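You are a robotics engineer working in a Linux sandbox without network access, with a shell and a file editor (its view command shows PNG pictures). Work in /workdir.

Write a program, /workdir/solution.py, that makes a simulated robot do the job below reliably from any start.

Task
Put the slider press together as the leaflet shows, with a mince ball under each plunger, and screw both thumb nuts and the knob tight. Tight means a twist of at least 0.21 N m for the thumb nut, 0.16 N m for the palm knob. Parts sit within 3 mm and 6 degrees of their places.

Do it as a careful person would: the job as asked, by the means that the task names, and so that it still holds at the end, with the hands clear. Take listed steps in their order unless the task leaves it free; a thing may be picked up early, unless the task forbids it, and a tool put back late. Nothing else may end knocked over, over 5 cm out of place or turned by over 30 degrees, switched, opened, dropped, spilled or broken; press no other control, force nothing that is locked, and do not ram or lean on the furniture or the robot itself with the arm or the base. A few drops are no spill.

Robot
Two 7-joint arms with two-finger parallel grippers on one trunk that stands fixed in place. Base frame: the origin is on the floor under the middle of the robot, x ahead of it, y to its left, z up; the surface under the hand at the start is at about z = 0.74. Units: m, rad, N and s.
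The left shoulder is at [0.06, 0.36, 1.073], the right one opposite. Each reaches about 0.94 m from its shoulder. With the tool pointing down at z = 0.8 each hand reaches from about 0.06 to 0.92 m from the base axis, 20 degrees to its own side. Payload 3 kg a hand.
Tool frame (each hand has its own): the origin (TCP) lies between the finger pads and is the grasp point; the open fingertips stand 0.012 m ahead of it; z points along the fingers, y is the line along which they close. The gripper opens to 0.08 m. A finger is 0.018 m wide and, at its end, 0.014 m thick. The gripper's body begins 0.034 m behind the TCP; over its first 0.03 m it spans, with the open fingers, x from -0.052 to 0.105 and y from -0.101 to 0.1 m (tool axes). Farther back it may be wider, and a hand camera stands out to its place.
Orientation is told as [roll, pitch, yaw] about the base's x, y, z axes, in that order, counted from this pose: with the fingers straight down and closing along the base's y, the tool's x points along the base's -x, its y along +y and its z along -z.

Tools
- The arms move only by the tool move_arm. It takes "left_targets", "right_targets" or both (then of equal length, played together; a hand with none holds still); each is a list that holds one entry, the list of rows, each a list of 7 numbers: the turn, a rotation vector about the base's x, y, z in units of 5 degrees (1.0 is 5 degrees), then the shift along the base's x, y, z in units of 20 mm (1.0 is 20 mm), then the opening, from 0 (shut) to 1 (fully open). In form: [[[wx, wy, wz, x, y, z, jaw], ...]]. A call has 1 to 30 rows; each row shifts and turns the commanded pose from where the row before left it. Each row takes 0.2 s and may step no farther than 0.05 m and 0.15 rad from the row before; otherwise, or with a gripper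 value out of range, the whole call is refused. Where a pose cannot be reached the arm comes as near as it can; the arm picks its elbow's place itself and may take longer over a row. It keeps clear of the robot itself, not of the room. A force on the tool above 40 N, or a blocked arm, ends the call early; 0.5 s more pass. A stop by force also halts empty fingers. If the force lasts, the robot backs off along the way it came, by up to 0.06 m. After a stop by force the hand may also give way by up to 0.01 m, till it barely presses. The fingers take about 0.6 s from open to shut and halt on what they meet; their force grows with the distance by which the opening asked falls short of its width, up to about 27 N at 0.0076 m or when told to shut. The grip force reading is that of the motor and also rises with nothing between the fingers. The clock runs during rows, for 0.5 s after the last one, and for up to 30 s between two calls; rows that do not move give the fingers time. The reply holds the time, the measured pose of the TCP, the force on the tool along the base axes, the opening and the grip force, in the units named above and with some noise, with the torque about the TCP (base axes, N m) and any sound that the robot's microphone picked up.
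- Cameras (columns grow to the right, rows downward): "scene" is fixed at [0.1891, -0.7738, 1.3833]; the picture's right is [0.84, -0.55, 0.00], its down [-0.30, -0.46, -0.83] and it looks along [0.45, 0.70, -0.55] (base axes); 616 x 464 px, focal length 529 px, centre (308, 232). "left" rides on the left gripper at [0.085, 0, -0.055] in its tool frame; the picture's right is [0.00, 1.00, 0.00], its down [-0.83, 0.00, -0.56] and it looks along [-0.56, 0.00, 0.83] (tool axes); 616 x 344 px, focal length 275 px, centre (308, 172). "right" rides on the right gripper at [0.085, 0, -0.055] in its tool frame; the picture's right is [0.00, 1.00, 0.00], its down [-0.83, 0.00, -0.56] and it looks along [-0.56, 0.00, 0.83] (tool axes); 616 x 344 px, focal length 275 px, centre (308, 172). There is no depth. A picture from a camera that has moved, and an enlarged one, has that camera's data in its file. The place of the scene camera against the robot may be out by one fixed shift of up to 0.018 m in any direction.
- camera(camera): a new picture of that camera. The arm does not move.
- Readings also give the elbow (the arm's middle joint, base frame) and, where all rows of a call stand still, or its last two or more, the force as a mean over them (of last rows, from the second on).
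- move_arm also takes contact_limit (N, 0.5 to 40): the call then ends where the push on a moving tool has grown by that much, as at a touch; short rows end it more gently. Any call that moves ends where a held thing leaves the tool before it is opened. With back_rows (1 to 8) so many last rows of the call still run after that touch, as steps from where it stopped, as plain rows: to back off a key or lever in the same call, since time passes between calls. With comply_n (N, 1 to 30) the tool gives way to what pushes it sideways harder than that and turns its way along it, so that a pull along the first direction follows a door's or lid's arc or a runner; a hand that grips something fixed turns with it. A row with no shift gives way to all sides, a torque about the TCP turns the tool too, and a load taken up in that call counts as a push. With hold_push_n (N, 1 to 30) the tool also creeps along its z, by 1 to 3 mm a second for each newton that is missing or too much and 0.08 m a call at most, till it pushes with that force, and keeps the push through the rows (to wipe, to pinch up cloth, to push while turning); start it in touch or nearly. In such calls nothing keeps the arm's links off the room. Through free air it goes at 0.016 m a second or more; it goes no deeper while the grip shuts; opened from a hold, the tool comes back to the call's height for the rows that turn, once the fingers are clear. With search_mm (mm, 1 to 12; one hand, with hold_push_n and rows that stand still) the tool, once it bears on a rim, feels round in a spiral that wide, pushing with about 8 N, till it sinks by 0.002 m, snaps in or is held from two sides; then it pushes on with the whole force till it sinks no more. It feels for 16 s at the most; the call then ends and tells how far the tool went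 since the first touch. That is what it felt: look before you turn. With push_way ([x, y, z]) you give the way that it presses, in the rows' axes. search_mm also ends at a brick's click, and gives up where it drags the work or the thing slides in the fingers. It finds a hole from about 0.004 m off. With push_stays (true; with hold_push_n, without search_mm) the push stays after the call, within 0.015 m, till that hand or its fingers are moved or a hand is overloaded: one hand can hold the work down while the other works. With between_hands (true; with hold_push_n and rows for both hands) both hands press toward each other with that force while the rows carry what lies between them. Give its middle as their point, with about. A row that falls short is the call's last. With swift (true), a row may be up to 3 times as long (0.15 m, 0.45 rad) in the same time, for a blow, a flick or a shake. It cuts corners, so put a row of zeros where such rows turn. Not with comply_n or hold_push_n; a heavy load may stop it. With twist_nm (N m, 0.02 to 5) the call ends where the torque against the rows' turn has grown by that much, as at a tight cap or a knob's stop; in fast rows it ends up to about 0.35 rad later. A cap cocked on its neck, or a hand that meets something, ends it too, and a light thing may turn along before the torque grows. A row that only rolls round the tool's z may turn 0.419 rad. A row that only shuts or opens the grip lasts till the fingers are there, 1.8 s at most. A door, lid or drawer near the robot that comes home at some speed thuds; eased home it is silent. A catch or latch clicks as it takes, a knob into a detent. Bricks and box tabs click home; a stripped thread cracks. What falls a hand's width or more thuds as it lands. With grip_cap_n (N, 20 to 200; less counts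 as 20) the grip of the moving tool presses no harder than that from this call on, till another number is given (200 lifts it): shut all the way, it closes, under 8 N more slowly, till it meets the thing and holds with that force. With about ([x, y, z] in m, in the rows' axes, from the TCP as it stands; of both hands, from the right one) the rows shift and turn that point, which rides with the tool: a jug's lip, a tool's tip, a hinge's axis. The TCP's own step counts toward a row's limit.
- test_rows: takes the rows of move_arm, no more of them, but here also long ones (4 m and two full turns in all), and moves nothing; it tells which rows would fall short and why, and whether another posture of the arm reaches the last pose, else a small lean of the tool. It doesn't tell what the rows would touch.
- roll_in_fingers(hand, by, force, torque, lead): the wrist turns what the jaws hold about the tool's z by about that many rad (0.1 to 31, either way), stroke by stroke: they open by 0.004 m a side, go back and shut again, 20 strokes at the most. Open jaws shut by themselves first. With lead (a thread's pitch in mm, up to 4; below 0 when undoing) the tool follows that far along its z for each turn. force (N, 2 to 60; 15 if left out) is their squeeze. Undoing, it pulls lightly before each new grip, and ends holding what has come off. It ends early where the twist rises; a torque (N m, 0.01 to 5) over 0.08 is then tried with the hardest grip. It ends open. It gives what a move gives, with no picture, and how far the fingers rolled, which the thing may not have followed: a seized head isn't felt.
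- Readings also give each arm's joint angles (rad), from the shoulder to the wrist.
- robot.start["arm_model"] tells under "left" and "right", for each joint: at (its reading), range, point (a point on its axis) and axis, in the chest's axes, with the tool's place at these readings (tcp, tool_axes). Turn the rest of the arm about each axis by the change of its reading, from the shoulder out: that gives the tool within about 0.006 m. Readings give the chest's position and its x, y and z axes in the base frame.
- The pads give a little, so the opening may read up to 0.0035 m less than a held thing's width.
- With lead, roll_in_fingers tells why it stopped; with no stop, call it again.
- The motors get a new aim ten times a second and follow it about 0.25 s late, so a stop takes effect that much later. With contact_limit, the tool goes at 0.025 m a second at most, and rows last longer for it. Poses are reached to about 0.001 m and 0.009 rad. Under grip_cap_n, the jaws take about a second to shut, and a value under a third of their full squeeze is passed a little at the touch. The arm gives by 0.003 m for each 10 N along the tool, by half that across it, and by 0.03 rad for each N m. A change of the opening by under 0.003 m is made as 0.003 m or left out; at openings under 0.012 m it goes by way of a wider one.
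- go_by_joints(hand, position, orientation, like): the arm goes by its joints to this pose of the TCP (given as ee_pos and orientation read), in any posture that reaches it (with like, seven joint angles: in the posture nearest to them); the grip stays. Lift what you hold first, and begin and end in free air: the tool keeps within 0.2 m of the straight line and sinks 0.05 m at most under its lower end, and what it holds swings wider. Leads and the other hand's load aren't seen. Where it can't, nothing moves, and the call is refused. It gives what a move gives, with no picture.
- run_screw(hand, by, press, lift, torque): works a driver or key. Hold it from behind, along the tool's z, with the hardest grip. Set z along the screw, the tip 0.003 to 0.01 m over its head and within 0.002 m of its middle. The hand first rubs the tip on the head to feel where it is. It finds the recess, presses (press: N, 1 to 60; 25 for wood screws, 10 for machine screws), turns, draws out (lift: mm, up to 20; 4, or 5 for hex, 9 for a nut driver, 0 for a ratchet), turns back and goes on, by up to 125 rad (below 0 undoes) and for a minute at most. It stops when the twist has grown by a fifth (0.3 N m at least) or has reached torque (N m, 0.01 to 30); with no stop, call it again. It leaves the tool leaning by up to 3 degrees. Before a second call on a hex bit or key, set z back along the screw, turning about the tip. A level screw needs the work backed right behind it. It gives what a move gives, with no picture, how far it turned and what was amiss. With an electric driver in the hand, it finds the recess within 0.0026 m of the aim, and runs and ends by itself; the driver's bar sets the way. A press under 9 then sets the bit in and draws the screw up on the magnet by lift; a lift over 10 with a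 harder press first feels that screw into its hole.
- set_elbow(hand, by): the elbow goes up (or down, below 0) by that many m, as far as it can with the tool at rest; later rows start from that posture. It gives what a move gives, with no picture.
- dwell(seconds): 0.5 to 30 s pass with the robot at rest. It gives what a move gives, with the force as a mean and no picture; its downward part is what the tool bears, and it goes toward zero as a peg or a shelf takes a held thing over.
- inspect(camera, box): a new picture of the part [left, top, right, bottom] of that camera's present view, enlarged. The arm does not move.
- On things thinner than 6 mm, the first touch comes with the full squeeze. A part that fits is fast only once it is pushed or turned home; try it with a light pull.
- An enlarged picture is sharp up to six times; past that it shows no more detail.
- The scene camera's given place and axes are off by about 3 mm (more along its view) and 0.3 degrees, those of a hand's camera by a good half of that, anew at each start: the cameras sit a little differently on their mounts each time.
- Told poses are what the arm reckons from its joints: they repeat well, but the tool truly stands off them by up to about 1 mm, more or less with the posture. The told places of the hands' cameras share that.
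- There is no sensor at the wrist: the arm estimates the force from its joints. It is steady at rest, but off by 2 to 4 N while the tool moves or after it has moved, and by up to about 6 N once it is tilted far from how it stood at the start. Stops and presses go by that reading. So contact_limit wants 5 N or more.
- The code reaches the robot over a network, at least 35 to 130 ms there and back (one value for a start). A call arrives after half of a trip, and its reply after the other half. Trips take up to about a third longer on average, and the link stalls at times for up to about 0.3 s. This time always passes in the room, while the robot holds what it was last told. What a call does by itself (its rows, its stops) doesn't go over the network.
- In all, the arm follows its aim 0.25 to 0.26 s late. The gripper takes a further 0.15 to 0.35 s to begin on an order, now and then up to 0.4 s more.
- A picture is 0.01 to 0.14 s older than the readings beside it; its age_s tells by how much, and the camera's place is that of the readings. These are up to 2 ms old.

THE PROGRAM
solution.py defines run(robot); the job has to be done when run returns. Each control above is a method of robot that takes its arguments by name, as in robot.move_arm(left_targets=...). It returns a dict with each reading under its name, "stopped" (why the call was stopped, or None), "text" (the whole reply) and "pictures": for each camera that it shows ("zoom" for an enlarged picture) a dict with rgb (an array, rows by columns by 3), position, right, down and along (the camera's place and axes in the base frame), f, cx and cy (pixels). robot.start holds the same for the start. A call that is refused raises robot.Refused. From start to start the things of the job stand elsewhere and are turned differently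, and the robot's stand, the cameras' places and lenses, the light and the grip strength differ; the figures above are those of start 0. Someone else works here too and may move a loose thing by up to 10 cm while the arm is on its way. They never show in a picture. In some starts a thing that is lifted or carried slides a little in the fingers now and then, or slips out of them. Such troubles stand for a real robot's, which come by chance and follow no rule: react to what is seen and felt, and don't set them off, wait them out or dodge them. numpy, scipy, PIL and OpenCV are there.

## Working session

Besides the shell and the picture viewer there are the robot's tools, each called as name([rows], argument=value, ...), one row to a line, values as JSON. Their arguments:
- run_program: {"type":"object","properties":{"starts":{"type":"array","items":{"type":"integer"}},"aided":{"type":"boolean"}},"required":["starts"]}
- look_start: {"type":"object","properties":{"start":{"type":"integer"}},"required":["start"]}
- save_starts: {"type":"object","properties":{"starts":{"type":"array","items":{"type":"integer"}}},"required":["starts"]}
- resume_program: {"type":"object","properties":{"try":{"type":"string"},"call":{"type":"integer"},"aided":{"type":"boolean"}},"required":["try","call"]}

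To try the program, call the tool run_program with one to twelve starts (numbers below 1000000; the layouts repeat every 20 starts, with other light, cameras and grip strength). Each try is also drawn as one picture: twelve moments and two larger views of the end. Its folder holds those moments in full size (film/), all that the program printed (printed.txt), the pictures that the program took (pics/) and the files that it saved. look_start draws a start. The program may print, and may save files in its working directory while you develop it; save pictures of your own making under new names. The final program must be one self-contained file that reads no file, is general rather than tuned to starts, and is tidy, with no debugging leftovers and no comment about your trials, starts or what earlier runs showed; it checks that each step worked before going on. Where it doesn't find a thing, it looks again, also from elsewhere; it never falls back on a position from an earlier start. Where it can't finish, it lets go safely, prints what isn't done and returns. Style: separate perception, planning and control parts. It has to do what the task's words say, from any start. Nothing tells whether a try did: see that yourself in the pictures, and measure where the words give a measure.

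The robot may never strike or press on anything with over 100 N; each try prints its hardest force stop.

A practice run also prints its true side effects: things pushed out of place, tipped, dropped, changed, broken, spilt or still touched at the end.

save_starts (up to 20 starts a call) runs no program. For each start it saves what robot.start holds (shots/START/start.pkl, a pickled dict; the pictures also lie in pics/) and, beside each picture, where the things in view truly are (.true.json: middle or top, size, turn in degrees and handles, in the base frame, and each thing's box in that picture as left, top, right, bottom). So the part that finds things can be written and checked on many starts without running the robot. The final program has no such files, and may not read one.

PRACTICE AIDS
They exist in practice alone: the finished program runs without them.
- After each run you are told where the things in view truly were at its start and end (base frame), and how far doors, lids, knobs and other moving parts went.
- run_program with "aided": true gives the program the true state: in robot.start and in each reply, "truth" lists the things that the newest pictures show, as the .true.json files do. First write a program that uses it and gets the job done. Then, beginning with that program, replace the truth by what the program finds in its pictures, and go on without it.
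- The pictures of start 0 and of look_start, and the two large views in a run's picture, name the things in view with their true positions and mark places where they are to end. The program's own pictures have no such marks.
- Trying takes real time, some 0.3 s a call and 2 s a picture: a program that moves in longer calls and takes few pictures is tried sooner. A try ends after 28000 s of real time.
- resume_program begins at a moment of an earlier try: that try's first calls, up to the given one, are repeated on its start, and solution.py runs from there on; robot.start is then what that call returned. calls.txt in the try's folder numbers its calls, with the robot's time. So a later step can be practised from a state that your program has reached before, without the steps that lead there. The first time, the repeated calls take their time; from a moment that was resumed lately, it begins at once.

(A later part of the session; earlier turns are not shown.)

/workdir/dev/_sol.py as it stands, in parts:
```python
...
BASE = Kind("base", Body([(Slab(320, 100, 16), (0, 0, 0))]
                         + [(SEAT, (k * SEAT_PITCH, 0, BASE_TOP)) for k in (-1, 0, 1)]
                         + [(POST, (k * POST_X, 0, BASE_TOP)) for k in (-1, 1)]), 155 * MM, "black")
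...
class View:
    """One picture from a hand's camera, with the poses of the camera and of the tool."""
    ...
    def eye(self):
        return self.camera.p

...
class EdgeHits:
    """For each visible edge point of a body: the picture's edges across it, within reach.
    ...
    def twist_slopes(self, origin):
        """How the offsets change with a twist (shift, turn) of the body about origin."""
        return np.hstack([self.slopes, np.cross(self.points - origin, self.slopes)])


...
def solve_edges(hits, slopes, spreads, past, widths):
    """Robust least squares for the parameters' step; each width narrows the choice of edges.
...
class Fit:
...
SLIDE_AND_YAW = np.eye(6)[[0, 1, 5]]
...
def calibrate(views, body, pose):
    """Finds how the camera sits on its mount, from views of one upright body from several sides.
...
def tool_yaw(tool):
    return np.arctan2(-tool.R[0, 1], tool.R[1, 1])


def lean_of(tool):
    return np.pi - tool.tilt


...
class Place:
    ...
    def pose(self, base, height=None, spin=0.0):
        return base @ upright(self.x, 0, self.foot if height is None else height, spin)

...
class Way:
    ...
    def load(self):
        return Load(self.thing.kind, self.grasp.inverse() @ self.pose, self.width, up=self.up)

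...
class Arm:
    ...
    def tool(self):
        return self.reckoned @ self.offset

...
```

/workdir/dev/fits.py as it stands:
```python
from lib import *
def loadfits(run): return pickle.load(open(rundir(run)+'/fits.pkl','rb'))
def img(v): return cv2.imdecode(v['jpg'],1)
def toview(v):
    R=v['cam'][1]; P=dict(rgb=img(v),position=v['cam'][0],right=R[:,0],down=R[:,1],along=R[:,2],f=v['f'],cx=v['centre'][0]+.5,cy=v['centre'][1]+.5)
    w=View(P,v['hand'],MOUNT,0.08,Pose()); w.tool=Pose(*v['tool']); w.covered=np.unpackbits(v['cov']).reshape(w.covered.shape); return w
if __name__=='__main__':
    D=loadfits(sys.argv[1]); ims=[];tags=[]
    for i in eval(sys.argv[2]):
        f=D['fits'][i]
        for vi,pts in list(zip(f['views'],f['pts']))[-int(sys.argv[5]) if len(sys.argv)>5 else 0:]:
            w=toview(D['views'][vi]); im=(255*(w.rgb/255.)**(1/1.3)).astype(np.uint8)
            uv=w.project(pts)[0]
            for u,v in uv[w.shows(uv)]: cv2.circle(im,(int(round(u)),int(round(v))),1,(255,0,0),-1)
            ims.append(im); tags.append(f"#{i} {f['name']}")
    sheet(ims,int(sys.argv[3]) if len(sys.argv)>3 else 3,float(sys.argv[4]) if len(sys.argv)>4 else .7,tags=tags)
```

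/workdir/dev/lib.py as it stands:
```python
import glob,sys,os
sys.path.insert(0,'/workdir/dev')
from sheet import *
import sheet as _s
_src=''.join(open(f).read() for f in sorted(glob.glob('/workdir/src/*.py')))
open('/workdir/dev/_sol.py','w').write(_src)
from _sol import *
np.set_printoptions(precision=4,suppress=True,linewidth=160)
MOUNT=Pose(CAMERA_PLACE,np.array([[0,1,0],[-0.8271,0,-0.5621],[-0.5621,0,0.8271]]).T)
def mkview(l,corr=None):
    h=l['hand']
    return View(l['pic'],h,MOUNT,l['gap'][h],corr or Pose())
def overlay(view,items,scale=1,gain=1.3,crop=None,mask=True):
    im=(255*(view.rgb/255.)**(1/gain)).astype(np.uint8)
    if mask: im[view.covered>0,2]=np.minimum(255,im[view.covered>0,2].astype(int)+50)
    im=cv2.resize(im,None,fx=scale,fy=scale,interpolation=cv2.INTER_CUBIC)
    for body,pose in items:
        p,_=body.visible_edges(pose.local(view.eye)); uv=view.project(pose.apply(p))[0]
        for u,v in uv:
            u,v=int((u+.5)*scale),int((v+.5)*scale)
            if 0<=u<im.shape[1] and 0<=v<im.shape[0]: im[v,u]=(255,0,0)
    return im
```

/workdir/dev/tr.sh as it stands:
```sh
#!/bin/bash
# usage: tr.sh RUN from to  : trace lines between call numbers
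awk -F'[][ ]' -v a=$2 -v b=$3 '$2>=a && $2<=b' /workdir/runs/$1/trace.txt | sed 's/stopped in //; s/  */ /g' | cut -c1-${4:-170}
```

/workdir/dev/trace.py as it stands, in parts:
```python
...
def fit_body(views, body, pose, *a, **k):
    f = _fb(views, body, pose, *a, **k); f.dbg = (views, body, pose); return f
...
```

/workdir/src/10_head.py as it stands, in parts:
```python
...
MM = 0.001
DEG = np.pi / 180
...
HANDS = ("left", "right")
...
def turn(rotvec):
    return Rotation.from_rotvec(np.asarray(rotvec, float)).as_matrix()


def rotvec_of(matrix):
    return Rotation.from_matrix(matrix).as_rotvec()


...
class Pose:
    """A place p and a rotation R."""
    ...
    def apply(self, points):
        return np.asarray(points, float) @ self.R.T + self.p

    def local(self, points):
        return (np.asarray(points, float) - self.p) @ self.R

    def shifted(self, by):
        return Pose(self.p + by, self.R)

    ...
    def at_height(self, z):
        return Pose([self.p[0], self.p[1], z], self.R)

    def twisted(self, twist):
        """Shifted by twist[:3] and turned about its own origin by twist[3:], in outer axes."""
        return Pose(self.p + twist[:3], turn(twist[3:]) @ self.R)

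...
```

```bash
cd /workdir; sed -n '71,400p' src/62_choosing.py
```

```text
    return width + 0.008


def pads_at(point, floor, yaw, lean):
    """The tool's pose with the pads round the point, or as near as the fingertips can get above the floor."""
    lowest = floor + 0.0025 + 0.009 * (np.cos(lean) + abs(np.sin(lean)))
    return Pose([*point[:2], max(point[2], lowest)], tool_axes(yaw, lean)) @ Pose(-0.003 * UP)


def holds(thing):
    """Groups of the tool's poses on a thing, the plainest first, each with the thing's pose.

    Within a group the thing sits alike in the fingers.
    """
    kind, pose = thing.kind, thing.pose
    if thing.stands:
        for lean in np.array([0, -15, 15, -30, 30, 45]) * DEG:
            point = (kind.hold + 0.004 * abs(np.sin(lean))) * UP
            yield pose, [pose @ Pose(point, tool_axes(spin, lean)) for spin in spins_of(kind)]
        return
    floor = thing.cloud()[:, 2].min()
    for end in [pose, kind.reversed(pose)][:1 + kind.reversible]:
        towards = np.arctan2(end.axis[1], end.axis[0])
        for lean in np.array([0, 20, 35, 45, 50, 55, 60, -20, -25, -30, -35]) * DEG:
            point = thing.middle if lean == 0 and kind.reversible else end.apply(kind.waist * UP)
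            yaws = (spins_of(kind) if end.tilt > 170 * DEG
                    else [towards, towards + np.pi][int(lean < 0):2 - int(lean > 0)])
            yield end, [pads_at(point, floor, yaw, lean) for yaw in yaws]


def pinches(thing):
    """The tool's poses that pinch a thing, or the bar's stud, from any side, each with the width between the pads."""
    if thing.kind is BAR:
        thing = Thing(replace(BAR, body=alone(STUD)), thing.pose @ Pose(BAR.height * UP))
    kind, cloud = thing.kind, thing.cloud()
    points = [thing.pose.apply(share * kind.height * UP) for share in ((0.5, 0.15, 0.85) if kind is SPRING else (0.5,))]
    for point, yaw in product(points, np.arange(-180, 180, 10) * DEG):
        across = tool_axes(yaw)[:, 1]
        spread = (cloud[np.abs((cloud - point) @ np.cross(UP, across)) < 0.02] - point) @ across
        for lean in np.array([0, 20, 35, 50, 60, -20, -30]) * DEG:
            yield pads_at(point + across * (spread.max() + spread.min()) / 2, cloud[:, 2].min(), yaw, lean), np.ptp(spread)


def tools_holding(load, pose):
    """The tool's poses that hold the load in this pose, whatever its spin, the fingers level."""
    spins = spins_of(load.kind)
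    if load.kind.round and pose.tilt > 1 * DEG:
        wanted, now, turns = ((pose.R[2], load.up, [0]) if load.only_pinched
                              else (np.cross(UP, pose.axis) @ pose.R, load.grip.R[1], [0, np.pi]))
        spins = np.arctan2(wanted[1], wanted[0]) - np.arctan2(now[1], now[0]) + turns
    return [load.tool_for(pose @ upright(0, 0, 0, spin)) for spin in spins]


def release_tilts(load):
    """The tilts in which the hand can leave the load to rest, each with the tilt to let go at.

    In whole degrees. The table may stop the hand from turning the part all the way; it then tips
    over the rest of the way by itself.
    """
    kind, corners, best = load.kind, hand_corners(opening_to_leave(load.gap)), {}
    if load.only_pinched:
        tilt = round(np.arccos(np.clip(load.up[2], -1, 1)) / DEG)
        return {kind.rests[tilt] if tilt else 0: tilt}
    for tilt in range(0, 181 if kind.round and kind is not BALL else 1, 2):
        rest = kind.rests[tilt] if tilt else 0
        if abs(tilt - rest) >= abs(best.get(rest, rest + 40) - rest):
            continue
        tools = tools_holding(load, kind.laid((0, 0), tilt * DEG, 0, 0))[:2]
        if ((tilt == rest or np.ptp(kind.rests[max(tilt - 3, 0):tilt + 4]) == 0)
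                and any(lean_of(tool) < MOST_LEAN and tool.apply(corners)[:, 2].min() > 1 * MM for tool in tools)):
            best[rest] = tilt
            if tilt == 0:
                break
    return best


@dataclass
class Spot:
    """Where on the table a part is to rest, and in which tilt (in whole degrees)."""
    xy: np.ndarray
    yaw: float
    rest: int

    def holding(self, kind, tilt=None):
        return Thing(kind, kind.laid(self.xy, (self.rest if tilt is None else tilt) * DEG, self.yaw, TABLE_Z))


@dataclass
class Way:
    """How a hand takes a thing: the thing's pose, the tool's, and how good that is."""
    reach: Reach
    thing: Thing
    pose: Pose
    grasp: Pose
    width: float
    opening: float
    merit: float
    up: np.ndarray = None

    @cached_property
    def load(self):
        return Load(self.thing.kind, self.grasp.inverse() @ self.pose, self.width, up=self.up)

    @cached_property
    def releases(self):
        return release_tilts(self.load)


class Planner:
    GOOD = 0.007

    def __init__(self, scene, reaches):
        self.scene, self.reaches = scene, reaches
        self._ways, self._obstacles = {}, {}

    def supposing(self, **changes):
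        return Planner(replace(self.scene, **changes), self.reaches)

    def obstacles(self, without=None):
        if without not in self._obstacles:
            self._obstacles[without] = Obstacles(self.scene.without(without))
        return self._obstacles[without]

    def ways_to_take(self, thing):
        """Each hand's ways; for a thing that stands, from the plainest up to the first good one."""
        if thing not in self._ways:
            ways = self._ways[thing] = []
            width = thing.kind.width if thing.stands else thing.kind.girth
            for reach in self.reaches:
                for pose, tools in holds(thing):
                    for opening in (opening_to_take(width), width + 0.006):
                        grasp, merit = best_stance(reach, self.obstacles(thing), tools, opening)
                        merit = min(merit, opening - width - 0.003)
                        if merit > 0.0015:
                            ways.append(Way(reach, thing, pose, grasp, width, opening, merit))
                            break
                    if merit > self.GOOD and thing.stands:
                        break
        return self._ways[thing]

    def ways_to_pinch(self, thing):
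        """The best few ways to get hold of a thing anyhow. It stays in the fingers best where it is narrow."""
        ways = []
        for (tool, width), reach in product(pinches(thing), self.reaches):
            opening = min(width + 0.008, FULL_OPENING)
            grasp, merit = best_stance(reach, self.obstacles(thing), [tool], opening)
            if min(merit, opening - width - 0.005) > 0.0007:
                merit = min(merit, 0.005) - 0.2 * width
                ways.append(Way(reach, thing, thing.pose, grasp, width, opening, merit, thing.pose.R[2]))
        return sorted(ways, key=lambda way: -way.merit)[:6]

    def stance(self, reach, load, pose, without=None):
        """The best pose of the tool that holds the load in this pose, and its merit."""
        return best_stance(reach, self.obstacles(without), tools_holding(load, pose), opening_to_leave(load.gap))

    def direct_way(self, thing, place):
        """The best way to take the thing straight to the place, or None."""
        best = None
        for way in self.ways_to_take(thing) if thing.stands else ():
            end = place.pose(self.scene.base, place.release_height(way.load.grip))
            tool, room = self.stance(way.reach, way.load, end, thing)
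            if tool is not None and lean_of(tool) < (5 if place.kind in TWISTED_IN else 35) * DEG:
                across = sum(max(0, -way.reach.side * pose.p[1]) for pose in (way.grasp, tool))
                merit = min(way.merit, 0.010) + 2 * min(room, 0.005) - 0.01 * across - 0.012 * lean_of(tool)
                if best is None or merit > best.merit:
                    best = replace(way, merit=merit)
        return best

    def begun_fitting(self, places):
        """A nut or knob that stands on its thread already: a way to take it, and its place; or None."""
        for thing, place in product(self.scene.loose, places):
            if place.kind in THREADS and place.has_on_its_axis(self.scene.base, thing):
                for way in self.ways_to_take(thing):
                    if lean_of(way.grasp) < 8 * DEG:
                        return way, place
        return None

    def next_fitting(self, places):
        """Shares the step's loose parts out among its places. Returns a way and its place."""
        things = [thing for thing in self.scene.loose if thing.kind is places[0].kind][:len(places)]
        ways = {(thing, place): self.direct_way(thing, place) for thing in things for place in places}
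        pairs = max((list(zip(things, order)) for order in permutations(places, len(things))),
                    key=lambda pairs: sum(ways[pair].merit + 1 for pair in pairs if ways[pair]))
        for pair in sorted(pairs, key=lambda pair: places.index(pair[1])):
            if ways[pair]:
                return ways[pair], pair[1]
        return None

    def free_spots(self, thing, rest):
        """Spots on the open table for the thing in this tilt, spread from near to far."""
        grid = np.stack(np.meshgrid(np.arange(0.27, 0.8, 0.02), np.arange(-0.55, 0.5, 0.02)), -1).reshape(-1, 2)
        obstacles, used = self.obstacles(thing), [(9, 9)]
        for xy in grid[np.argsort(np.linalg.norm(grid - thing.middle[:2], axis=1))]:
            if np.linalg.norm(xy - used, axis=1).min() < 0.05 or len(obstacles.near(xy, 0.025)):
                continue
            yaws = [0] if thing.kind.round else thing.pose.yaw / DEG + np.array([0, 30, -30, 60, -60, 90])
            for spot in (Spot(xy, yaw * DEG, rest) for yaw in (range(0, 360, 20) if rest else yaws)):
                there = spot.holding(thing.kind)
                if obstacles.load_clearance(there) > 0.018 and self.scene.room.is_open(there.cloud()[:, :2], 0.03).all():
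                    used.append(xy)
                    yield spot

    def release(self, reach, load, spot, tilt, without=None):
        """The tool's pose in which to let go of the load at this tilt, to rest on the spot; or None."""
        yaws = np.arange(0, 360, 15) * DEG if tilt and not spot.rest else [spot.yaw]
        tools = [tool for yaw in yaws for tool in tools_holding(load, replace(spot, yaw=yaw).holding(load.kind, tilt).pose)]
        tool, merit = best_stance(reach, self.obstacles(without), tools, opening_to_leave(load.gap))
        return tool if merit > 0.002 else None

    def putting_down(self, reach, load, tool, wanted=None):
        """Where the hand can leave what it holds, on the wanted spot if it can: the spot and the tool's pose."""
        tilts, thing = release_tilts(load), load.carried(tool)
        first = [wanted] if wanted and wanted.rest in tilts else []
        for spot in chain(first, *(self.free_spots(thing, rest) for rest in sorted(tilts))):
            if stance := self.release(reach, load, spot, tilts[spot.rest]):
                return spot, stance
        return None

    def parking(self, thing, serves, ways=None):
        """A way to take the thing, and a spot for it that serves, as near upright as may be; or None.

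        serves is asked with the planner and the thing as they would be then.
        """
        ways = ways or sorted(self.ways_to_take(thing), key=lambda way: 0.012 * lean_of(way.grasp) - way.merit)
        releases = {release for way in ways for release in way.releases.items() if release[0] == 0 or not thing.stands}
        for rest, tilt in sorted(releases, key=lambda release: (release[0], abs(release[1] - release[0]))):
            able = [way for way in ways if way.releases.get(rest) == tilt]
            for spot in self.free_spots(thing, rest):
                way = next((way for way in able if self.release(way.reach, way.load, spot, tilt, thing)), None)
                there = spot.holding(thing.kind)
                if way and serves(self.supposing(loose=self.scene.without(thing).loose + [there]), there):
                    return way, spot
        return None

    def making_way(self, things, serves, spots=(), anyhow=True):
        """A parking move of one of the things that serves, else of what stands near it or the spots.

        Where there is none, the thing may be pinched anyhow to get it out.
        """
        for thing in things:
            if move := self.parking(thing, serves):
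                return move
        for thing in things:
            helps = serves if self.ways_to_take(thing) else Planner.ways_to_take
            for other in self.scene.without(thing).loose:
                near = np.linalg.norm(other.middle - [thing.middle, *spots], axis=1).min() < 0.2
                if near and helps(self.supposing(loose=self.scene.without(other).loose), thing):
                    if move := self.parking(other, lambda planner, _: helps(planner, thing)):
                        return move
        for thing in things if anyhow else ():
            if move := self.parking(thing, serves, self.ways_to_pinch(thing)):
                return move
        return None

    def can_raise(self, thing):
        """Whether one move can bring a thing that lies nearer to standing."""
        return any(rest < thing.pose.tilt / DEG - 45 for way in self.ways_to_take(thing) for rest in way.releases)

    def next_clearing(self):
        """Moves what has fallen on the press off it."""
        fallen = [thing for thing in self.scene.loose if self.scene.is_on_press(thing)]
        return self.making_way(fallen, lambda planner, thing: thing.stands or planner.can_raise(thing))

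    def next_detour(self, places):
        """Where no part can go straight to a place: moves the part, or what is in its way."""
        def goes_well(planner, thing):
            if not thing.stands:
                return planner.can_raise(thing)
            return any(way and way.merit > 0.005 for way in (planner.direct_way(thing, place) for place in places))

        things = [thing for thing in self.scene.loose if thing.kind is places[0].kind]
        return self.making_way(things, goes_well, [place.pose(self.scene.base).p for place in places])

    def next_rescue(self, steps):
        """Moves a part of a later step that the first of these steps would shut in."""
        def merit(steps_done, thing):
            built = self.scene.done + [place for step in steps_done for place in step]
            ways = self.supposing(loose=[thing], done=built).ways_to_take(thing)
            return max((way.merit - 0.012 * lean_of(way.grasp) for way in ways), default=-1)

        for index, step in enumerate(steps[1:], 1):
            things = [thing for thing in self.scene.loose
                      if thing.kind is step[0].kind and np.linalg.norm(thing.middle - self.scene.base.p) < 0.3
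                      and merit(steps[:1], thing) < min(0.004, merit([], thing) - 0.001)]
            if move := self.making_way(things, lambda _, thing: merit(steps[:index], thing) > self.GOOD, anyhow=False):
                return move
        return None
```

```bash
cd /workdir; dev/tr.sh 039_start77 0 62 150 | grep -v "go_b\|SWING" | head -40; grep -E "TAKE disc|fit#.*part disc|move.*gap5[01].*gf[1-9]" runs/039_start77/trace.txt | grep -v TOUCH | sed 's/  */ /g' | cut -c1-110 | awk '/TAKE/{n=0} n++<4' | head -24 | tail -16; sed -n '128,208p' src/60_planning.py
```

```text
[43 59] SURVEY base [458. -20.5 740. ] -89.7 missing {} [] guesses []
[43 59] TAKE disc left [251.1 371.5 740. ] yaw-0 lean30 tilt0
[46 80] fit#0 part disc sup0.68 n331 d [-3. 0.3 -5.4] rot [0. 0. 0.]
[48 83] move l [255. 370. 22.7] F [ 0.1 0.7 -0.4] Tz-0.11 gap67.0 gf0 
[48 83] feel short0.9 drift [ 0.1 -0.2 -15.4]
[49 83] fit#1 part disc sup0.70 n658 d [-0.1 -0. -0.1] rot [0. 0. 0.]
[50 84] move l [254.8 370.1 22.7] F [0.5 1.1 2.3] Tz-0.15 gap49.9 gf44 
[51 84] fit#2 held disc sup0.71 n247 d [0.2 0.9 0.2] rot [-0.5 -0. -0. ]
[51 84] fit#3 held disc sup0.72 n246 d [0. 0. 0.] rot [-0.2 -0. -0. ]
[52 86] move l [253.6 370.3 42.6] F [ 1.4 1.2 -3.4] Tz-0.06 gap49.9 gf44 
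[52 86] INSERT disc 0.0
[57 93] fit#4 mark sup0.44 n1086 d [-3.2 1.6 -2.5] rot [ 0. -0. -0.1]
[58 93] fit#5 held disc sup0.66 n247 d [ 0. -0. 0.] rot [-0.6 0. -0. ]
[62 96] lineup 4 [0.1 0.3 1.6] [ 0.1 -0.1 0.1] yaw-59
[185 262] fit#17 part disc sup0.77 n349 d [-1.2 -2. -4.7] rot [0. 0. 0.]
[188 265] fit#18 part disc sup0.74 n670 d [ 0.1 0.1 -0.2] rot [0. 0. 0.]
[189 267] move l [434.9 523.9 21.5] F [0. 1. 1.4] Tz0.02 gap50.7 gf44 
[276 362] TAKE disc right [568.6 -25.7 740. ] yaw30 lean0 tilt0
[279 377] fit#34 part disc sup0.82 n342 d [ 1. -1.3 1.7] rot [0. 0. 0.]
[282 380] fit#35 part disc sup0.52 n651 d [-0.3 -0.2 1.3] rot [0. 0. 0.]
[285 383] move r [570.1 -27.8 13.4] F [ 2. -0.6 0. ] Tz-0.05 gap51.0 gf44 
[299 396] TAKE disc left [648.5 206. 742.9] yaw23 lean0 tilt0
[303 410] fit#42 part disc sup0.80 n343 d [-1.6 -1.5 -2.1] rot [0. 0. 0.]
[306 413] fit#43 part disc sup0.60 n663 d [ 0.3 0. -1.1] rot [0. 0. 0.]
[309 417] move l [650. 202.6 22.2] F [0.7 0.9 0. ] Tz-0.01 gap50.7 gf44 
[395 539] TAKE disc left [568. 13.1 745.5] yaw-58 lean0 tilt0
[398 549] fit#60 part disc sup0.78 n343 d [-2.3 -0.3 0.9] rot [0. 0. 0.]
[401 552] fit#61 part disc sup0.64 n662 d [ 0. 0.1 -0.8] rot [0. 0. 0.]
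[402 554] move l [567.7 10.3 22. ] F [-0.1 -1. 0.6] Tz-0.01 gap50.7 gf44 
[486 642] TAKE disc left [452.2 1.6 761.1] yaw-70 lean0 tilt25

    def room_along(self, angles, poses, sway=0.1):
        return min(self.room(posture, sway) for posture in list(accumulate(poses, self.follow, initial=angles))[1:])

    def strays(self, angles, poses):
        """Whether the elbow would get so far out of its place that the way must not be taken."""
        return self.room_along(angles, poses, np.inf) < min(-0.045, self.room(angles, np.inf) - 0.005)

    def swing_for(self, angles, poses):
        """Postures to go through with the tool at rest, so that the elbow then keeps its place."""
        best, best_room = [], self.room_along(angles, poses)
        tool, _, slopes = self.stand(angles)
        free = np.linalg.svd(slopes)[2][-1]
        for way in (free, -free) if best_room < 0 else ():
            postures = [angles]
            while len(postures) < 12 and self.room(postures[-1]) >= min(0, self.room(angles)):
                free = np.linalg.svd(self.stand(postures[-1])[2])[2][-1]
                way = free * np.sign(free @ way)
                postures.append(self.follow(postures[-1] + 0.25 * way, tool))
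                room = self.room_along(postures[-1], poses)
                if room > best_room + 0.003:
                    best, best_room = postures[1:], room
        return best


class Obstacles:
    """Everything that a hand and its load have to keep clear of; hands cannot get under the bar."""

    def __init__(self, scene):
        self.room = scene.room
        clouds = [thing.cloud() for thing in scene.things()]
        clouds += [thing.cloud()[::3] - depth * UP for thing in scene.fitted() if thing.kind is BAR
                   for depth in np.arange(0.012, BAR_FOOT, 0.012)]
        self.points = np.vstack(clouds)

    def near(self, point, radius):
        return self.points[np.sum((self.points[:, :2] - point[:2]) ** 2, 1) < radius ** 2]

    def hand_clearance(self, reach, tool, gap, ahead=1.0):
        """The least room round the hand; room ahead of it counts so many times over."""
        local = tool.local(self.near(tool.p, 0.25))
        local = local[(local[:, 2] < 0.05) & (np.abs(local[:, :2]).max(1) < 0.15)]
        x, y, z = self.room.table.local(tool.apply(hand_corners(gap))).T
        walls = min(self.room.half[0] - x.max(), self.room.half[1] - y.max(), self.room.half[1] + y.min()) + 0.02
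        outside = np.hstack([outside_boxes(local, hand_boxes(gap)), outside_wrist(local)]) * [1, 1, ahead]
        return min(least_distance(outside), walls, ahead * z.min(), self._forearm_clearance(reach, tool))

    def _forearm_clearance(self, reach, tool):
        wrist = reach.wrist(tool)
        spine = np.vstack([tool.p - reach.WRIST_BACK * tool.axis, np.linspace(wrist, reach.shoulder + 0.2 * UP, 8)[:4]])
        high = self.points[self.points[:, 2] > spine[:, 2].min() - 0.12]
        wall = self.room.half[1] - self.room.table.local(wrist)[1]
        return np.linalg.norm(high[:, None] - spine, axis=2).min(initial=wall) - 0.07

    def load_clearance(self, thing):
        cloud = thing.kind.body.cloud
        local = thing.pose.local(self.near(thing.pose.p, np.abs(cloud).max() + 0.06))
        return least_distance(outside_boxes(local, np.array([[np.minimum(cloud.min(0), 0), cloud.max(0)]])))


def best_stance(reach, obstacles, tools, gap):
    """Of the tool's poses, the one with the most room round it and the easiest for the arm.

    Returns the pose and its merit, or None and 0 where none will do.
    """
    easy = []
    for tool in tools:
        slack = min(reach.slack(tool.raised(rise)) for rise in (0, 0.05, 0.1))
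        if slack > 0 and lean_of(tool) < MOST_LEAN and not reach.has_failed_near(tool):
            strain = 0.1 * abs(reach.twist(tool)) + 0.4 * lean_of(tool) + 0.3 * max(0, 1 - slack / 0.03)
            easy.append((max(1 - strain, 0.1), tool))
    best, best_merit = None, 0.0
    for ease, tool in sorted(easy, key=lambda entry: -entry[0]):
        if ease * AMPLE_ROOM <= best_merit:
            break
        merit = ease * min(obstacles.hand_clearance(reach, tool, gap, ahead=4), AMPLE_ROOM)
        if merit > best_merit:
            best, best_merit = tool, merit
    return best, best_merit
```

```bash
cd /workdir/dev; python3 fits.py 39:77 "[0,1,2,4]" 3 0.6 2 | head -5 | cut -c1-200; grep -n "def fit_part" -A28 ../src/55_finding.py; cat ../src/75_looking.py | sed -n 6,70p
```

```text
44:def fit_part(views, thing, reach, lift=1.2 * MM, spins=1, tilt=0.0):
45-    """Fits a thing that rests on something; lift and tilt tell how far off these may be.
46-
47-    A spring's wire only fits at the right spin about its axis, so that many spins are tried.
48-    """
49-    kind, pose = thing.kind, thing.pose
50-    twists, spreads = list(SLIDE_AND_LIFT), [0.05, 0.05, lift]
51-    lying = abs(pose.axis[2]) < 0.9
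52-    if lying or not kind.round:
53-        twists.append(turning(UP, thing.middle, pose))
54-        spreads.append(0.2)
55-    if lying:
56-        twists.append(turning(unit(np.cross(UP, pose.axis)), thing.middle, pose))
57-        spreads.append(0.1)
58-    elif tilt:
59-        twists += [turning(axis, thing.middle, pose) for axis in np.eye(3)[:2]]
60-        spreads += [tilt, tilt]
61-    if kind is SPRING:
62-        twists.append(turning(pose.axis, pose.p, pose))
63-        spreads.append(0.6)
64-    starts = [pose @ upright(0, 0, 0, 2 * np.pi * k / spins) for k in range(spins if kind is SPRING else 1)]
65-    return max((fit_body(views, kind.body, start, twists, spreads, reach) for start in starts),
66-               key=lambda fit: fit.support)
67-
68-
69-FARTHEST = 0.98
70-CLEAREST_FIRST = (BAR, DISC, PLUNGER, RING, BUSH, KNOB, BALL, NUT, SPRING)
71-
72-

def sweep(arms, variant):
    """Pictures of the whole table from both hands; each variant looks from other places."""
    ahead, aside, yaw = [(0.0, 0.0, 0.0), (0.07, -0.05, 25.0), (0.03, 0.04, -25.0)][variant % 3]
    axes, views = tool_axes(yaw * DEG, 10 * DEG), []
    for sides, xs in (((0.36, -0.12), (0.55, 0.40, 0.26)), ((0.12, -0.42), (0.26, 0.40, 0.55))):
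        for x in xs:
            eyes = [np.array([x + ahead, y + aside, 1.16]) for y in sides]
            move_both(arms, [aimed_at(arm.mount, eye, 0, axes) for arm, eye in zip(arms, eyes)])
            views += [arm.glance() for arm in arms]
    move_both(arms, [arm.reach.rest for arm in arms])
    return views


def calibrate_camera(arm, base):
    """Looks at the base from several sides to find how the hand's camera sits."""
    extent = base.apply(box_corners(np.array([[-0.12, -0.05, 0], [0.12, 0.05, 0.02]])))
    views = []
    for yaw, lean, length in ((-55, 0, 0.29), (0, 0, 0.29), (55, 0, 0.29), (0, 25, 0.29), (0, 0, 0.42)):
        pose = arm.reach.within(aimed_at(arm.mount, base.apply(BASE_TOP * UP), length, tool_axes(yaw * DEG, lean * DEG)))
        arm.swing_elbow_for([pose])
        arm.move(pose)
        views.append(arm.close_up(extent))
    arm.swing_elbow_for([arm.reach.rest])
    arm.move(arm.reach.rest)
    correction, fit = calibrate(views, BASE.body, base)
    if fit.support < 0.4:
        raise Mishap(f"the {arm.hand} camera could not be calibrated on the base")
    arm.correction, arm.calibrated = correction, True


def find_press(finder, earlier, done):
    press = press_with(done)
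    found = earlier and finder.confirm(Thing(press, earlier.base)) or finder.find(press, 1)
    if not found:
        raise Mishap("the base was not found")
    return found[0].pose


def survey(arms, earlier, done, variant):
    """Looks the table over. Returns the scene, and guesses at the parts that need a closer look."""
    views, room = sweep(arms, variant), earlier and earlier.room
    if not all(arm.calibrated for arm in arms):
        base = find_press(Finder(views, room), earlier, done)
        for arm in arms:
            if not arm.calibrated:
                calibrate_camera(arm, base)
        for view in views:
            view.camera = view.told @ arms[HANDS.index(view.hand)].correction
    finder = Finder(views, room)
    scene = Scene(finder.room, find_press(finder, earlier, done), finder.props, [], done)
    scene.loose = [same for thing in (earlier.loose if earlier else ()) for same in finder.confirm(thing)]
    lost = [kind for kind in CLEAREST_FIRST if scene.missing(kind)]
    found = [thing for kind in lost for thing in finder.find(kind, scene.missing(kind))]
    scene.loose += found
    guesses = found if earlier else []
    return scene, guesses + [guess for kind in lost if kind.round and (earlier or scene.missing(kind))
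                             for guess in find_strays(finder.map, scene, kind)]
```

View /workdir/v/a.png

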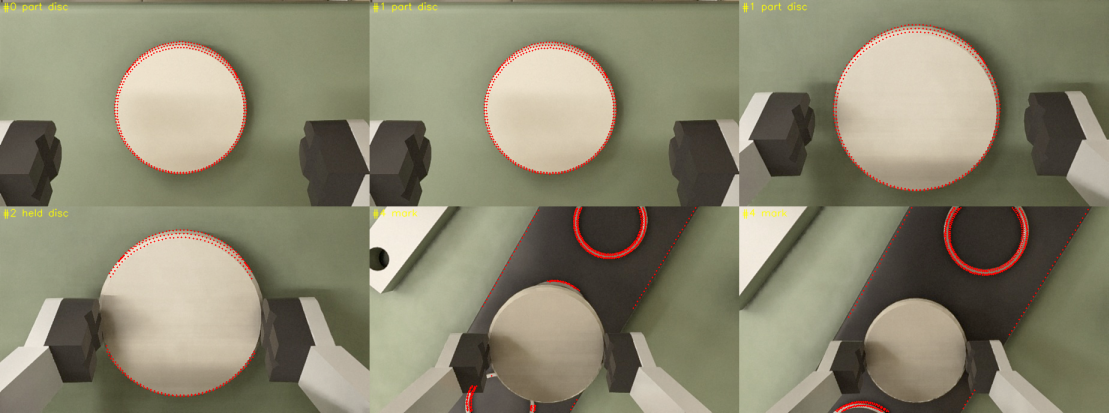

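```bash
cd /workdir; grep -n "^def calibrate" -A45 src/40_edges.py; sed -n '/^class View/,/def project/p' src/40_edges.py; sed -n '/^def fit_body/,/^def calibrate/p' src/40_edges.py | head -60; ls runs/039_start77/pics | head -60 | tr '\n' ' '; cat dev/fits.py | head -30
```

```text
214:def calibrate(views, body, pose):
215-    """Finds how the camera sits on its mount, from views of one upright body from several sides.
216-
217-    Returns the camera's correction and the body's fit.
218-    """
219-    twists = np.eye(6)[[0, 1, 2, 5]]
220-    spreads = np.array([0.05, 0.05, 1 * MM, 0.3] + [2 * MM] * 3 + [0.2 * DEG] * 3)
221-    poses = [fit_body([view], body, pose, SLIDE_AND_YAW, reach=8 * MM).pose for view in views]
222-    past, correction, support = np.zeros(10), Pose(), 0.0
223-    for widths in (None, [0.5 * MM, 0.3 * MM], [0.3 * MM, 0.15 * MM]):
224-        hits = [EdgeHits(view, body, pose if widths else own, 2 * MM) for view, own in zip(views, poses)]
225-        if widths is None:
226-            for h, own in zip(hits, poses):
227-                moved = own.apply(pose.local(h.points)) - h.points
228-                h.offsets = h.offsets * 0 + np.sum(h.slopes * moved, 1)[:, None]
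229-        slopes = np.vstack([np.hstack([h.twist_slopes(pose.p) @ twists.T,
230-                                       -h.twist_slopes(h.view.eye) @ np.kron(np.eye(2), h.view.camera.R)])
231-                            for h in hits])
232-        step, support = solve_edges(hits, slopes, spreads, past, widths or [5 * MM, 1 * MM])
233-        past += step
234-        pose = pose.twisted(step[:4] @ twists)
235-        correction = correction @ Pose(step[4:7], turn(step[7:]))
236-        for view in views:
237-            view.camera = view.told @ correction
238-    return correction, Fit(pose, support, len(slopes))
239-
class View:
    """One picture from a hand's camera, with the poses of the camera and of the tool."""

    def __init__(self, picture, hand, mount, gap, correction):
        self.told = camera_pose(picture)
        self.camera = self.told @ correction
        self.f = float(picture["f"])
        self.centre = np.array([picture["cx"], picture["cy"]], float) - 0.5
        self.rgb = np.asarray(picture["rgb"])
        self.hand, self.tool = hand, self.told @ mount.inverse()
        self.covered = np.zeros(self.rgb.shape[:2], np.uint8)
        self.around = []
        for hull in finger_hulls(gap):
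            self.cover(self.tool.apply(hull))

    @property
    def eye(self):
        return self.camera.p

    def project(self, points):
def fit_body(views, body, pose, twists=SLIDE, spreads=None, reach=4 * MM):
    """Moves the body by the given twists till its edges lie on the pictures' edges.

    The first two twists are searched over the whole reach first.
    """
    twists = np.asarray(twists, float)
    spreads = np.full(len(twists), 0.05) if spreads is None else np.asarray(spreads, float)
    past, support = np.zeros(len(twists)), 0.0
    for stage, (span, widths) in enumerate([(1.5 * reach, None),
                                            (max(reach / 2, 2 * MM), [0.8 * MM, 0.5 * MM, 0.3 * MM]),
                                            (1.2 * MM, [0.3 * MM, 0.2 * MM, 0.12 * MM])]):
        hits = [EdgeHits(view, body, pose, span) for view in views]
        slopes = np.vstack([np.zeros((0, 6))] + [h.twist_slopes(pose.p) for h in hits]) @ twists.T
        if len(slopes) < 15:
            return Fit(pose, 0.0, len(slopes))
        if stage == 0:
            step = np.concatenate([best_shift(hits, slopes[:, :2], reach), np.zeros(len(twists) - 2)])
        else:
            step, support = solve_edges(hits, slopes, spreads, past, widths)
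        past += step
        pose = pose.twisted(step @ twists)
    return Fit(pose, support, len(slopes))


def calibrate(views, body, pose):
000_left.json 000_left.png 000_right.json 000_right.png 000_scene.json 000_scene.png 002_left.json 002_left.png 003_right.json 003_right.png 005_left.json 005_left.png 006_right.json 006_right.png 009_left.json 009_left.png 010_right.json 010_right.png 012_left.json 012_left.png 013_right.json 013_right.png 016_left.json 016_left.png 017_right.json 017_right.png 019_left.json 019_left.png 020_right.json 020_right.png 024_zoom.json 024_zoom.png 026_zoom.json 026_zoom.png 029_zoom.json 029_zoom.png 031_zoom.json 031_zoom.png 033_zoom.json 033_zoom.png 039_zoom.json 039_zoom.png 041_zoom.json 041_zoom.png 044_zoom.json 044_zoom.png 046_zoom.json 046_zoom.png 048_zoom.json 048_zoom.png 055_zoom.json 055_zoom.png 059_zoom.json 059_zoom.png 061_zoom.json 061_zoom.png 066_zoom.json 066_zoom.png 068_zoom.json 068_zoom.png from lib import *
def loadfits(run): return pickle.load(open(rundir(run)+'/fits.pkl','rb'))
def img(v): return cv2.imdecode(v['jpg'],1)
def toview(v):
    R=v['cam'][1]; P=dict(rgb=img(v),position=v['cam'][0],right=R[:,0],down=R[:,1],along=R[:,2],f=v['f'],cx=v['centre'][0]+.5,cy=v['centre'][1]+.5)
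    w=View(P,v['hand'],MOUNT,0.08,Pose()); w.tool=Pose(*v['tool']); w.covered=np.unpackbits(v['cov']).reshape(w.covered.shape); return w
if __name__=='__main__':
    D=loadfits(sys.argv[1]); ims=[];tags=[]
    for i in eval(sys.argv[2]):
        f=D['fits'][i]
        for vi,pts in list(zip(f['views'],f['pts']))[-int(sys.argv[5]) if len(sys.argv)>5 else 0:]:
            w=toview(D['views'][vi]); im=(255*(w.rgb/255.)**(1/1.3)).astype(np.uint8)
            uv=w.project(pts)[0]
            for u,v in uv[w.shows(uv)]: cv2.circle(im,(int(round(u)),int(round(v))),1,(255,0,0),-1)
            ims.append(im); tags.append(f"#{i} {f['name']}")
    sheet(ims,int(sys.argv[3]) if len(sys.argv)>3 else 3,float(sys.argv[4]) if len(sys.argv)>4 else .7,tags=tags)
```

```bash
cd /workdir/dev; cat lib.py | head -50; cat ../runs/039_start77/pics/024_zoom.json | tr -d ' \n' | cut -c1-600; sed -n '/^def solve_edges/,/^def fit_body/p' ../src/40_edges.py
```

```text
import glob,sys,os
sys.path.insert(0,'/workdir/dev')
from sheet import *
import sheet as _s
_src=''.join(open(f).read() for f in sorted(glob.glob('/workdir/src/*.py')))
open('/workdir/dev/_sol.py','w').write(_src)
from _sol import *
np.set_printoptions(precision=4,suppress=True,linewidth=160)
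MOUNT=Pose(CAMERA_PLACE,np.array([[0,1,0],[-0.8271,0,-0.5621],[-0.5621,0,0.8271]]).T)
def mkview(l,corr=None):
    h=l['hand']
    return View(l['pic'],h,MOUNT,l['gap'][h],corr or Pose())
def overlay(view,items,scale=1,gain=1.3,crop=None,mask=True):
    im=(255*(view.rgb/255.)**(1/gain)).astype(np.uint8)
    if mask: im[view.covered>0,2]=np.minimum(255,im[view.covered>0,2].astype(int)+50)
    im=cv2.resize(im,None,fx=scale,fy=scale,interpolation=cv2.INTER_CUBIC)
    for body,pose in items:
        p,_=body.visible_edges(pose.local(view.eye)); uv=view.project(pose.apply(p))[0]
        for u,v in uv:
            u,v=int((u+.5)*scale),int((v+.5)*scale)
            if 0<=u<im.shape[1] and 0<=v<im.shape[0]: im[v,u]=(255,0,0)
    return im
{"position":[0.3629,0.113,0.9976],"right":[0.8184,0.5746,-0.0019],"down":[0.4763,-0.6765,0.5617],"along":[0.3214,-0.4606,-0.8273],"f":415.5,"cx":286.1,"cy":212.7,"age_s":0.119}
def solve_edges(hits, slopes, spreads, past, widths):
    """Robust least squares for the parameters' step; each width narrows the choice of edges.

    spreads are the parameters' prior spreads and past how far they have gone already.
    Returns the step and the share of the edge points that then lie on an edge.
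    """
    offsets, strengths = (np.vstack([getattr(h, n) for h in hits]) for n in ("offsets", "strengths"))
    grain = np.concatenate([h.pixel_size for h in hits])
    rows, step = np.arange(len(slopes)), np.zeros(len(spreads))
    for width in widths:
        width = np.maximum(width, 0.6 * grain)
        for _ in range(3):
            misses = offsets - (slopes @ step)[:, None]
            fits = strengths * np.exp(-0.5 * (misses / width[:, None]) ** 2)
            choice = fits.argmax(1)
            weights = fits[rows, choice] / (3 * width) ** 2
            normal = slopes.T @ (weights[:, None] * slopes) + np.diag(spreads ** -2.0)
            pull = slopes.T @ (weights * offsets[rows, choice]) - past / spreads ** 2
            step = np.linalg.solve(normal, pull)
    near = np.abs(offsets - (slopes @ step)[:, None]) < np.maximum(0.35 * MM, grain)[:, None]
    return step, float(np.mean((strengths * near).max(1)))


@dataclass
class Fit:
    pose: Pose
    support: float
    count: int


SLIDE = np.eye(6)[:2]
SLIDE_AND_LIFT = np.eye(6)[:3]
SLIDE_AND_YAW = np.eye(6)[[0, 1, 5]]


def fit_body(views, body, pose, twists=SLIDE, spreads=None, reach=4 * MM):
```

```bash
cd /workdir/dev; cat > cal1.py <<'EOF'
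from fits import *
import json, multiprocessing as mp
from PIL import Image
def calviews(d):
    fs=sorted(glob.glob(d+'/pics/*.json'),key=lambda f:int(os.path.basename(f).split('_')[0]))
    fs=[f for f in fs if not os.path.basename(f).startswith('000')][12:22]
    out={'left':[],'right':[]}
    for i,f in enumerate(fs):
        P=json.load(open(f)); P['rgb']=np.array(Image.open(f[:-5]+'.png').convert('RGB')); h='left' if i<5 else 'right'
        out[h].append(View(P,h,MOUNT,.08,Pose()))
    return out
def one(d):
    D=pickle.load(open(d+'/fits.pkl','rb')); base=Pose(*D['surveys'][0]['base']); s=d[-11:]
    for h,vs in calviews(d).items():
        c,f=calibrate(vs,BASE.body,base)
        own=[fit_body([v],BASE.body,f.pose,np.eye(6)[[0,1,2,5]],reach=3*MM) for v in vs]
        s+=f" {h[0]} {np.round(c.p/MM,1)} {np.round(rotvec_of(c.R)/DEG,2)} z{f.pose.p[2]/MM-740:.1f} s{f.support:.2f}/{np.mean([o.support for o in own]):.2f} e{max(np.linalg.norm(o.pose.p-f.pose.p) for o in own)/MM:.1f} |"
    return s
if __name__=='__main__':
    with mp.Pool(4) as p:
        for s in p.imap(one,sorted(glob.glob('/workdir/runs/03[29]_start*'))): print(' '.join(s.split()),flush=True)
EOF
nproc; time python3 cal1.py 2>&1 | cut -c1-170
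```

```text
2
032_start44 l [-3.8 -1.6 1.1] [-0.23 0.23 -0.6 ] z-1.2 s0.66/0.69 e1.0 | r [-0.8 -0.2 2.4] [-0.35 -0.02 -0.13] z0.5 s0.78/0.82 e0.9 |
032_start45 l [0.9 1.3 1.6] [ 0.06 0.05 -0.04] z-0.8 s0.81/0.83 e0.4 | r [2.6 1.1 0. ] [ 0.02 0.08 -0.27] z0.6 s0.69/0.69 e0.3 |
032_start49 l [ 0.3 -1.1 0.4] [0.06 0.03 0.15] z-0.7 s0.66/0.66 e0.6 | r [-0.6 0.7 -1.1] [ 0.09 -0.15 0.29] z0.3 s0.70/0.72 e0.6 |
032_start50 l [-0.3 -1.2 2.1] [-0.24 0.13 0.35] z-0.2 s0.81/0.80 e0.6 | r [ 1.3 0.5 -0.8] [ 0.06 -0.16 -0. ] z0.1 s0.76/0.78 e0.6 |
032_start54 l [ 0.7 0.5 -0.7] [0.2 0.17 0.33] z-0.1 s0.80/0.80 e0.5 | r [ 0.3 1.1 -4.8] [ 0.12 -0.14 0.07] z0.6 s0.78/0.82 e1.0 |
032_start55 l [ 0.4 -0.4 -1. ] [0.13 0.21 0.08] z0.2 s0.69/0.68 e0.3 | r [0.9 0.6 0.5] [ 0.33 -0.05 -0.15] z-0.1 s0.80/0.80 e0.4 |
032_start56 l [-0.5 -0.9 -1.8] [ 0.18 0.32 -0.01] z-0.3 s0.62/0.61 e0.8 | r [-0.1 0.4 2.3] [-0. -0.12 0.22] z0.2 s0.72/0.73 e0.5 |
032_start57 l [-1.1 -0.2 -2.1] [-0.14 0.05 -0.02] z-0.1 s0.80/0.80 e0.8 | r [ 0.9 -0.6 -0.8] [ 0.01 -0.03 -0.04] z0.0 s0.76/0.75 e0.4 |
032_start58 l [ 0.3 -0.4 2.9] [ 0.09 -0.19 0.19] z-0.7 s0.68/0.69 e0.3 | r [2. 1.8 0.8] [ 0.09 -0.2 0.28] z0.3 s0.66/0.72 e0.7 |
032_start59 l [ 1. -0.4 -1.2] [-0.05 -0.09 -0.21] z0.4 s0.75/0.74 e0.5 | r [1.3 0.4 1. ] [ 0.26 -0.02 -0.07] z0.3 s0.82/0.82 e0.3 |
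039_start60 l [-2.2 0.6 0.8] [ 0.1 0.27 -0.17] z0.9 s0.73/0.77 e1.1 | r [-1.1 0.4 -3.8] [ 0.22 -0.08 0.06] z-0.3 s0.78/0.81 e0.6 |
039_start61 l [-2.2 1.1 -1.2] [-0.22 0.12 -0.15] z0.5 s0.61/0.60 e0.8 | r [-0. -0.9 -2.1] [-0.12 0.06 -0.04] z-0.4 s0.83/0.83 e0.5 |
039_start62 l [ 1.1 -1.8 2.8] [-0.5 0.05 0.04] z-0.2 s0.63/0.64 e0.7 | r [1.1 0.6 0.7] [0.01 0.04 0.4 ] z-0.5 s0.81/0.81 e0.5 |
039_start63 l [ 1.7 -1. -1.4] [-0.43 0.01 0.16] z-0.6 s0.80/0.79 e0.7 | r [-0.3 1.3 -2.5] [-0.16 0.15 0.12] z0.1 s0.81/0.81 e0.4 |
039_start66 l [ 0.1 0.3 -1.1] [ 0.09 0.18 -0.22] z-0.1 s0.78/0.78 e0.6 | r [ 0.3 -0.9 0.4] [ 0.15 0.21 -0.16] z-0.4 s0.64/0.65 e0.8 |
039_start67 l [0.8 1. 3.2] [-0.01 0.37 -0.16] z-0.3 s0.77/0.78 e1.1 | r [ 1.7 -0.6 -0.1] [-0.17 -0. 0.44] z0.7 s0.60/0.62 e0.8 |
039_start68 l [0.9 0.8 2.6] [-0.15 -0.24 -0. ] z-0.3 s0.80/0.81 e0.4 | r [-1. 0.1 -2.8] [ 0.16 -0.14 0.08] z0.3 s0.64/0.65 e0.5 |
039_start70 l [-1.6 -0.5 1.7] [0.22 0.08 0.13] z-1.6 s0.82/0.81 e0.3 | r [-0.7 0.5 -2. ] [-0.22 -0.06 0.22] z1.1 s0.73/0.76 e0.9 |
039_start71 l [ 0.6 -1.3 -0.3] [ 0.32 0.11 -0.32] z0.2 s0.77/0.79 e0.9 | r [ 1.3 -0.1 1.6] [-0.02 -0.15 -0.13] z-0.2 s0.63/0.64 e0.4 |
039_start72 l [-1.5 1.1 0.6] [0.01 0.14 0.13] z1.6 s0.67/0.67 e0.7 | r [ 1.6 0.7 -3. ] [ 0.01 -0.17 0.25] z0.2 s0.69/0.69 e0.6 |
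039_start73 l [-1.7 1.6 -0.2] [ 0.03 0.28 -0.2 ] z0.2 s0.66/0.67 e0.7 | r [0.4 0.1 0.3] [-0.02 -0.03 -0.02] z0.0 s0.68/0.68 e0.6 |
039_start77 l [ 1.7 5.2 -5. ] [ 0.73 0.14 -0.26] z4.7 s0.70/0.73 e1.4 | r [-0.8 -3.6 2. ] [-0.48 0.45 -0.4 ] z-1.9 s0.76/0.80 e1.1 |
real	0m22.331s
user	0m41.830s
sys	0m1.565s
```

```bash
cd /workdir/dev; ls ../runs/039_start77 ../shots | tr '\n' ' '; cat > cal2.py <<'EOF'
from cal1 import *
def cal(views, body, pose, own_spread):
    n=len(views)
    spreads = np.array([0.05, 0.05, 0.3] + [1.7 * MM,1.7*MM,2.5*MM] + [0.2 * DEG] * 3 + [own_spread]*3*n)
    poses = [fit_body([view], body, pose, SLIDE_AND_YAW, reach=8 * MM).pose for view in views]
    past, correction, support = np.zeros(len(spreads)), Pose(), 0.0
    for widths in (None, [0.5 * MM, 0.3 * MM], [0.3 * MM, 0.15 * MM]):
        hits = [EdgeHits(view, body, pose if widths else own, 2 * MM) for view, own in zip(views, poses)]
        if widths is None:
            for h, own in zip(hits, poses):
                moved = own.apply(pose.local(h.points)) - h.points
                h.offsets = h.offsets * 0 + np.sum(h.slopes * moved, 1)[:, None]
        slopes = np.vstack([np.hstack([h.twist_slopes(pose.p) @ SLIDE_AND_YAW.T,
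                                       -h.twist_slopes(h.view.eye) @ np.kron(np.eye(2), h.view.camera.R), np.kron(e, -h.slopes)])
                            for h,e in zip(hits,np.eye(n))])
        step, support = solve_edges(hits, slopes, spreads, past, widths or [5 * MM, 1 * MM])
        past += step
        pose = pose.twisted(step[:3] @ SLIDE_AND_YAW)
        correction = correction @ Pose(step[3:6], turn(step[6:9]))
        for view,o in zip(views,past[9:].reshape(-1,3)):
            view.camera = (view.told @ correction).shifted(o)
    return correction, Fit(pose, support, len(slopes)), past[9:].reshape(-1,3)
def truth(d):
    n=int(d.split('start')[1])%20
    for f in glob.glob(f'/workdir/shots/{n}/**/*.true.json',recursive=True):
        J=json.load(open(f)); J=J if isinstance(J,list) else J.get('things')
        for t in J:
            if t['name']=='press base': return np.array(t['centre'][:2])
def one(d):
    D=pickle.load(open(d+'/fits.pkl','rb')); base=Pose(*D['surveys'][0]['base']).at_height(.74); s=d[-2:]; T=truth(d); E=[]
    for h in HANDS:
        c,f=calibrate(calviews(d)[h],BASE.body,base); e=[(f.pose.p[:2]-T)/MM]; C=[c]
        for sp in (.001*MM,.4*MM):
            c,f,o=cal(calviews(d)[h],BASE.body,base,sp); e.append((f.pose.p[:2]-T)/MM); C.append(c)
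        s+=f" {h[0]} {np.round(c.p/MM,1)} {np.round(rotvec_of(c.R)/DEG,2)} s{f.support:.2f} o{np.abs(o).max()/MM:.1f} |"
        E.append([[np.linalg.norm(x),np.linalg.norm(k.p)/MM,np.linalg.norm(rotvec_of(k.R))/DEG] for x,k in zip(e,C)])
    return s,E
if __name__=='__main__':
    A=[]
    with mp.Pool(2) as p:
        for s,E in p.imap(one,sorted(glob.glob('/workdir/runs/03[29]_start*'))):
            A+=E
            if s[:2] in ('44','54','60','70','72','77'): print(' '.join(s.split()),flush=True)
    A=np.array(A); print('rms',np.sqrt((A**2).mean(0)).round(2).tolist(),'max',A.max(0).round(2).tolist())
EOF
python3 cal2.py 2>&1 | cut -c1-220 | tail; python3 - <<'EOF'
from cal1 import *
for h,vs in calviews('/workdir/runs/039_start77').items():
    for v in vs: print(h, (v.tool.p/MM).round(), round(tool_yaw(v.tool)/DEG), round(lean_of(v.tool)/DEG), round(v.f))
EOF
```

```text
../runs/039_start77: calls.txt film film.png fits.pkl pics printed.txt solution.py trace.txt  ../shots: 0 1 10 11 12 13 14 15 16 17 18 19 2 3 4 5 6 7 8 9 44 l [-2.2 0.3 -0.2] [-0.01 -0.12 -0.12] s0.70 o0.5 | r [-1.2 0.6 2.4] [-0.14 0.05 -0.25] s0.82 o0.5 |
54 l [ 1.2 0.1 -0.6] [0.12 0.13 0.15] s0.80 o0.5 | r [-0.2 1.6 -4.1] [ 0.24 -0.08 -0.04] s0.75 o0.6 |
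60 l [-1.2 -0.1 1.4] [0.07 0.07 0.09] s0.76 o0.6 | r [-1.2 0.7 -4.2] [ 0.28 -0.04 0.1 ] s0.81 o0.4 |
70 l [-1.2 0.4 0.4] [ 0.22 0.08 -0.02] s0.81 o0.4 | r [-0.8 0.5 -1.4] [-0.11 -0.01 0.05] s0.76 o0.4 |
72 l [-0.9 0.3 2. ] [0.02 0.05 0.13] s0.68 o0.6 | r [ 1. 0.8 -2.9] [ 0.06 -0.04 0.04] s0.70 o0.4 |
77 l [ 2. 0.4 -0.8] [ 0.35 0.02 -0.1 ] s0.74 o1.5 | r [-0. -0.6 0.2] [-0.1 0.22 -0.15] s0.80 o0.9 |
rms [[1.65, 2.72, 0.36], [1.65, 2.41, 0.35], [1.65, 2.22, 0.23]] max [[3.13, 7.44, 0.79], [3.1, 4.52, 0.79], [3.26, 4.41, 0.42]]
left [412.  43. 943.] -55 0 416
left [381. -22. 944.] 0 0 640
left [416.  26. 942.] 55 0 446
left [464. -22. 959.] 0 25 686
left [ 305.  -23. 1051.] 0 0 958
right [410. -22. 943.] -55 0 400
right [381. -22. 944.] 0 0 636
right [414. -85. 944.] 55 0 414
right [466. -21. 959.] 0 25 686
right [ 308.  -23. 1050.] 0 0 957
```

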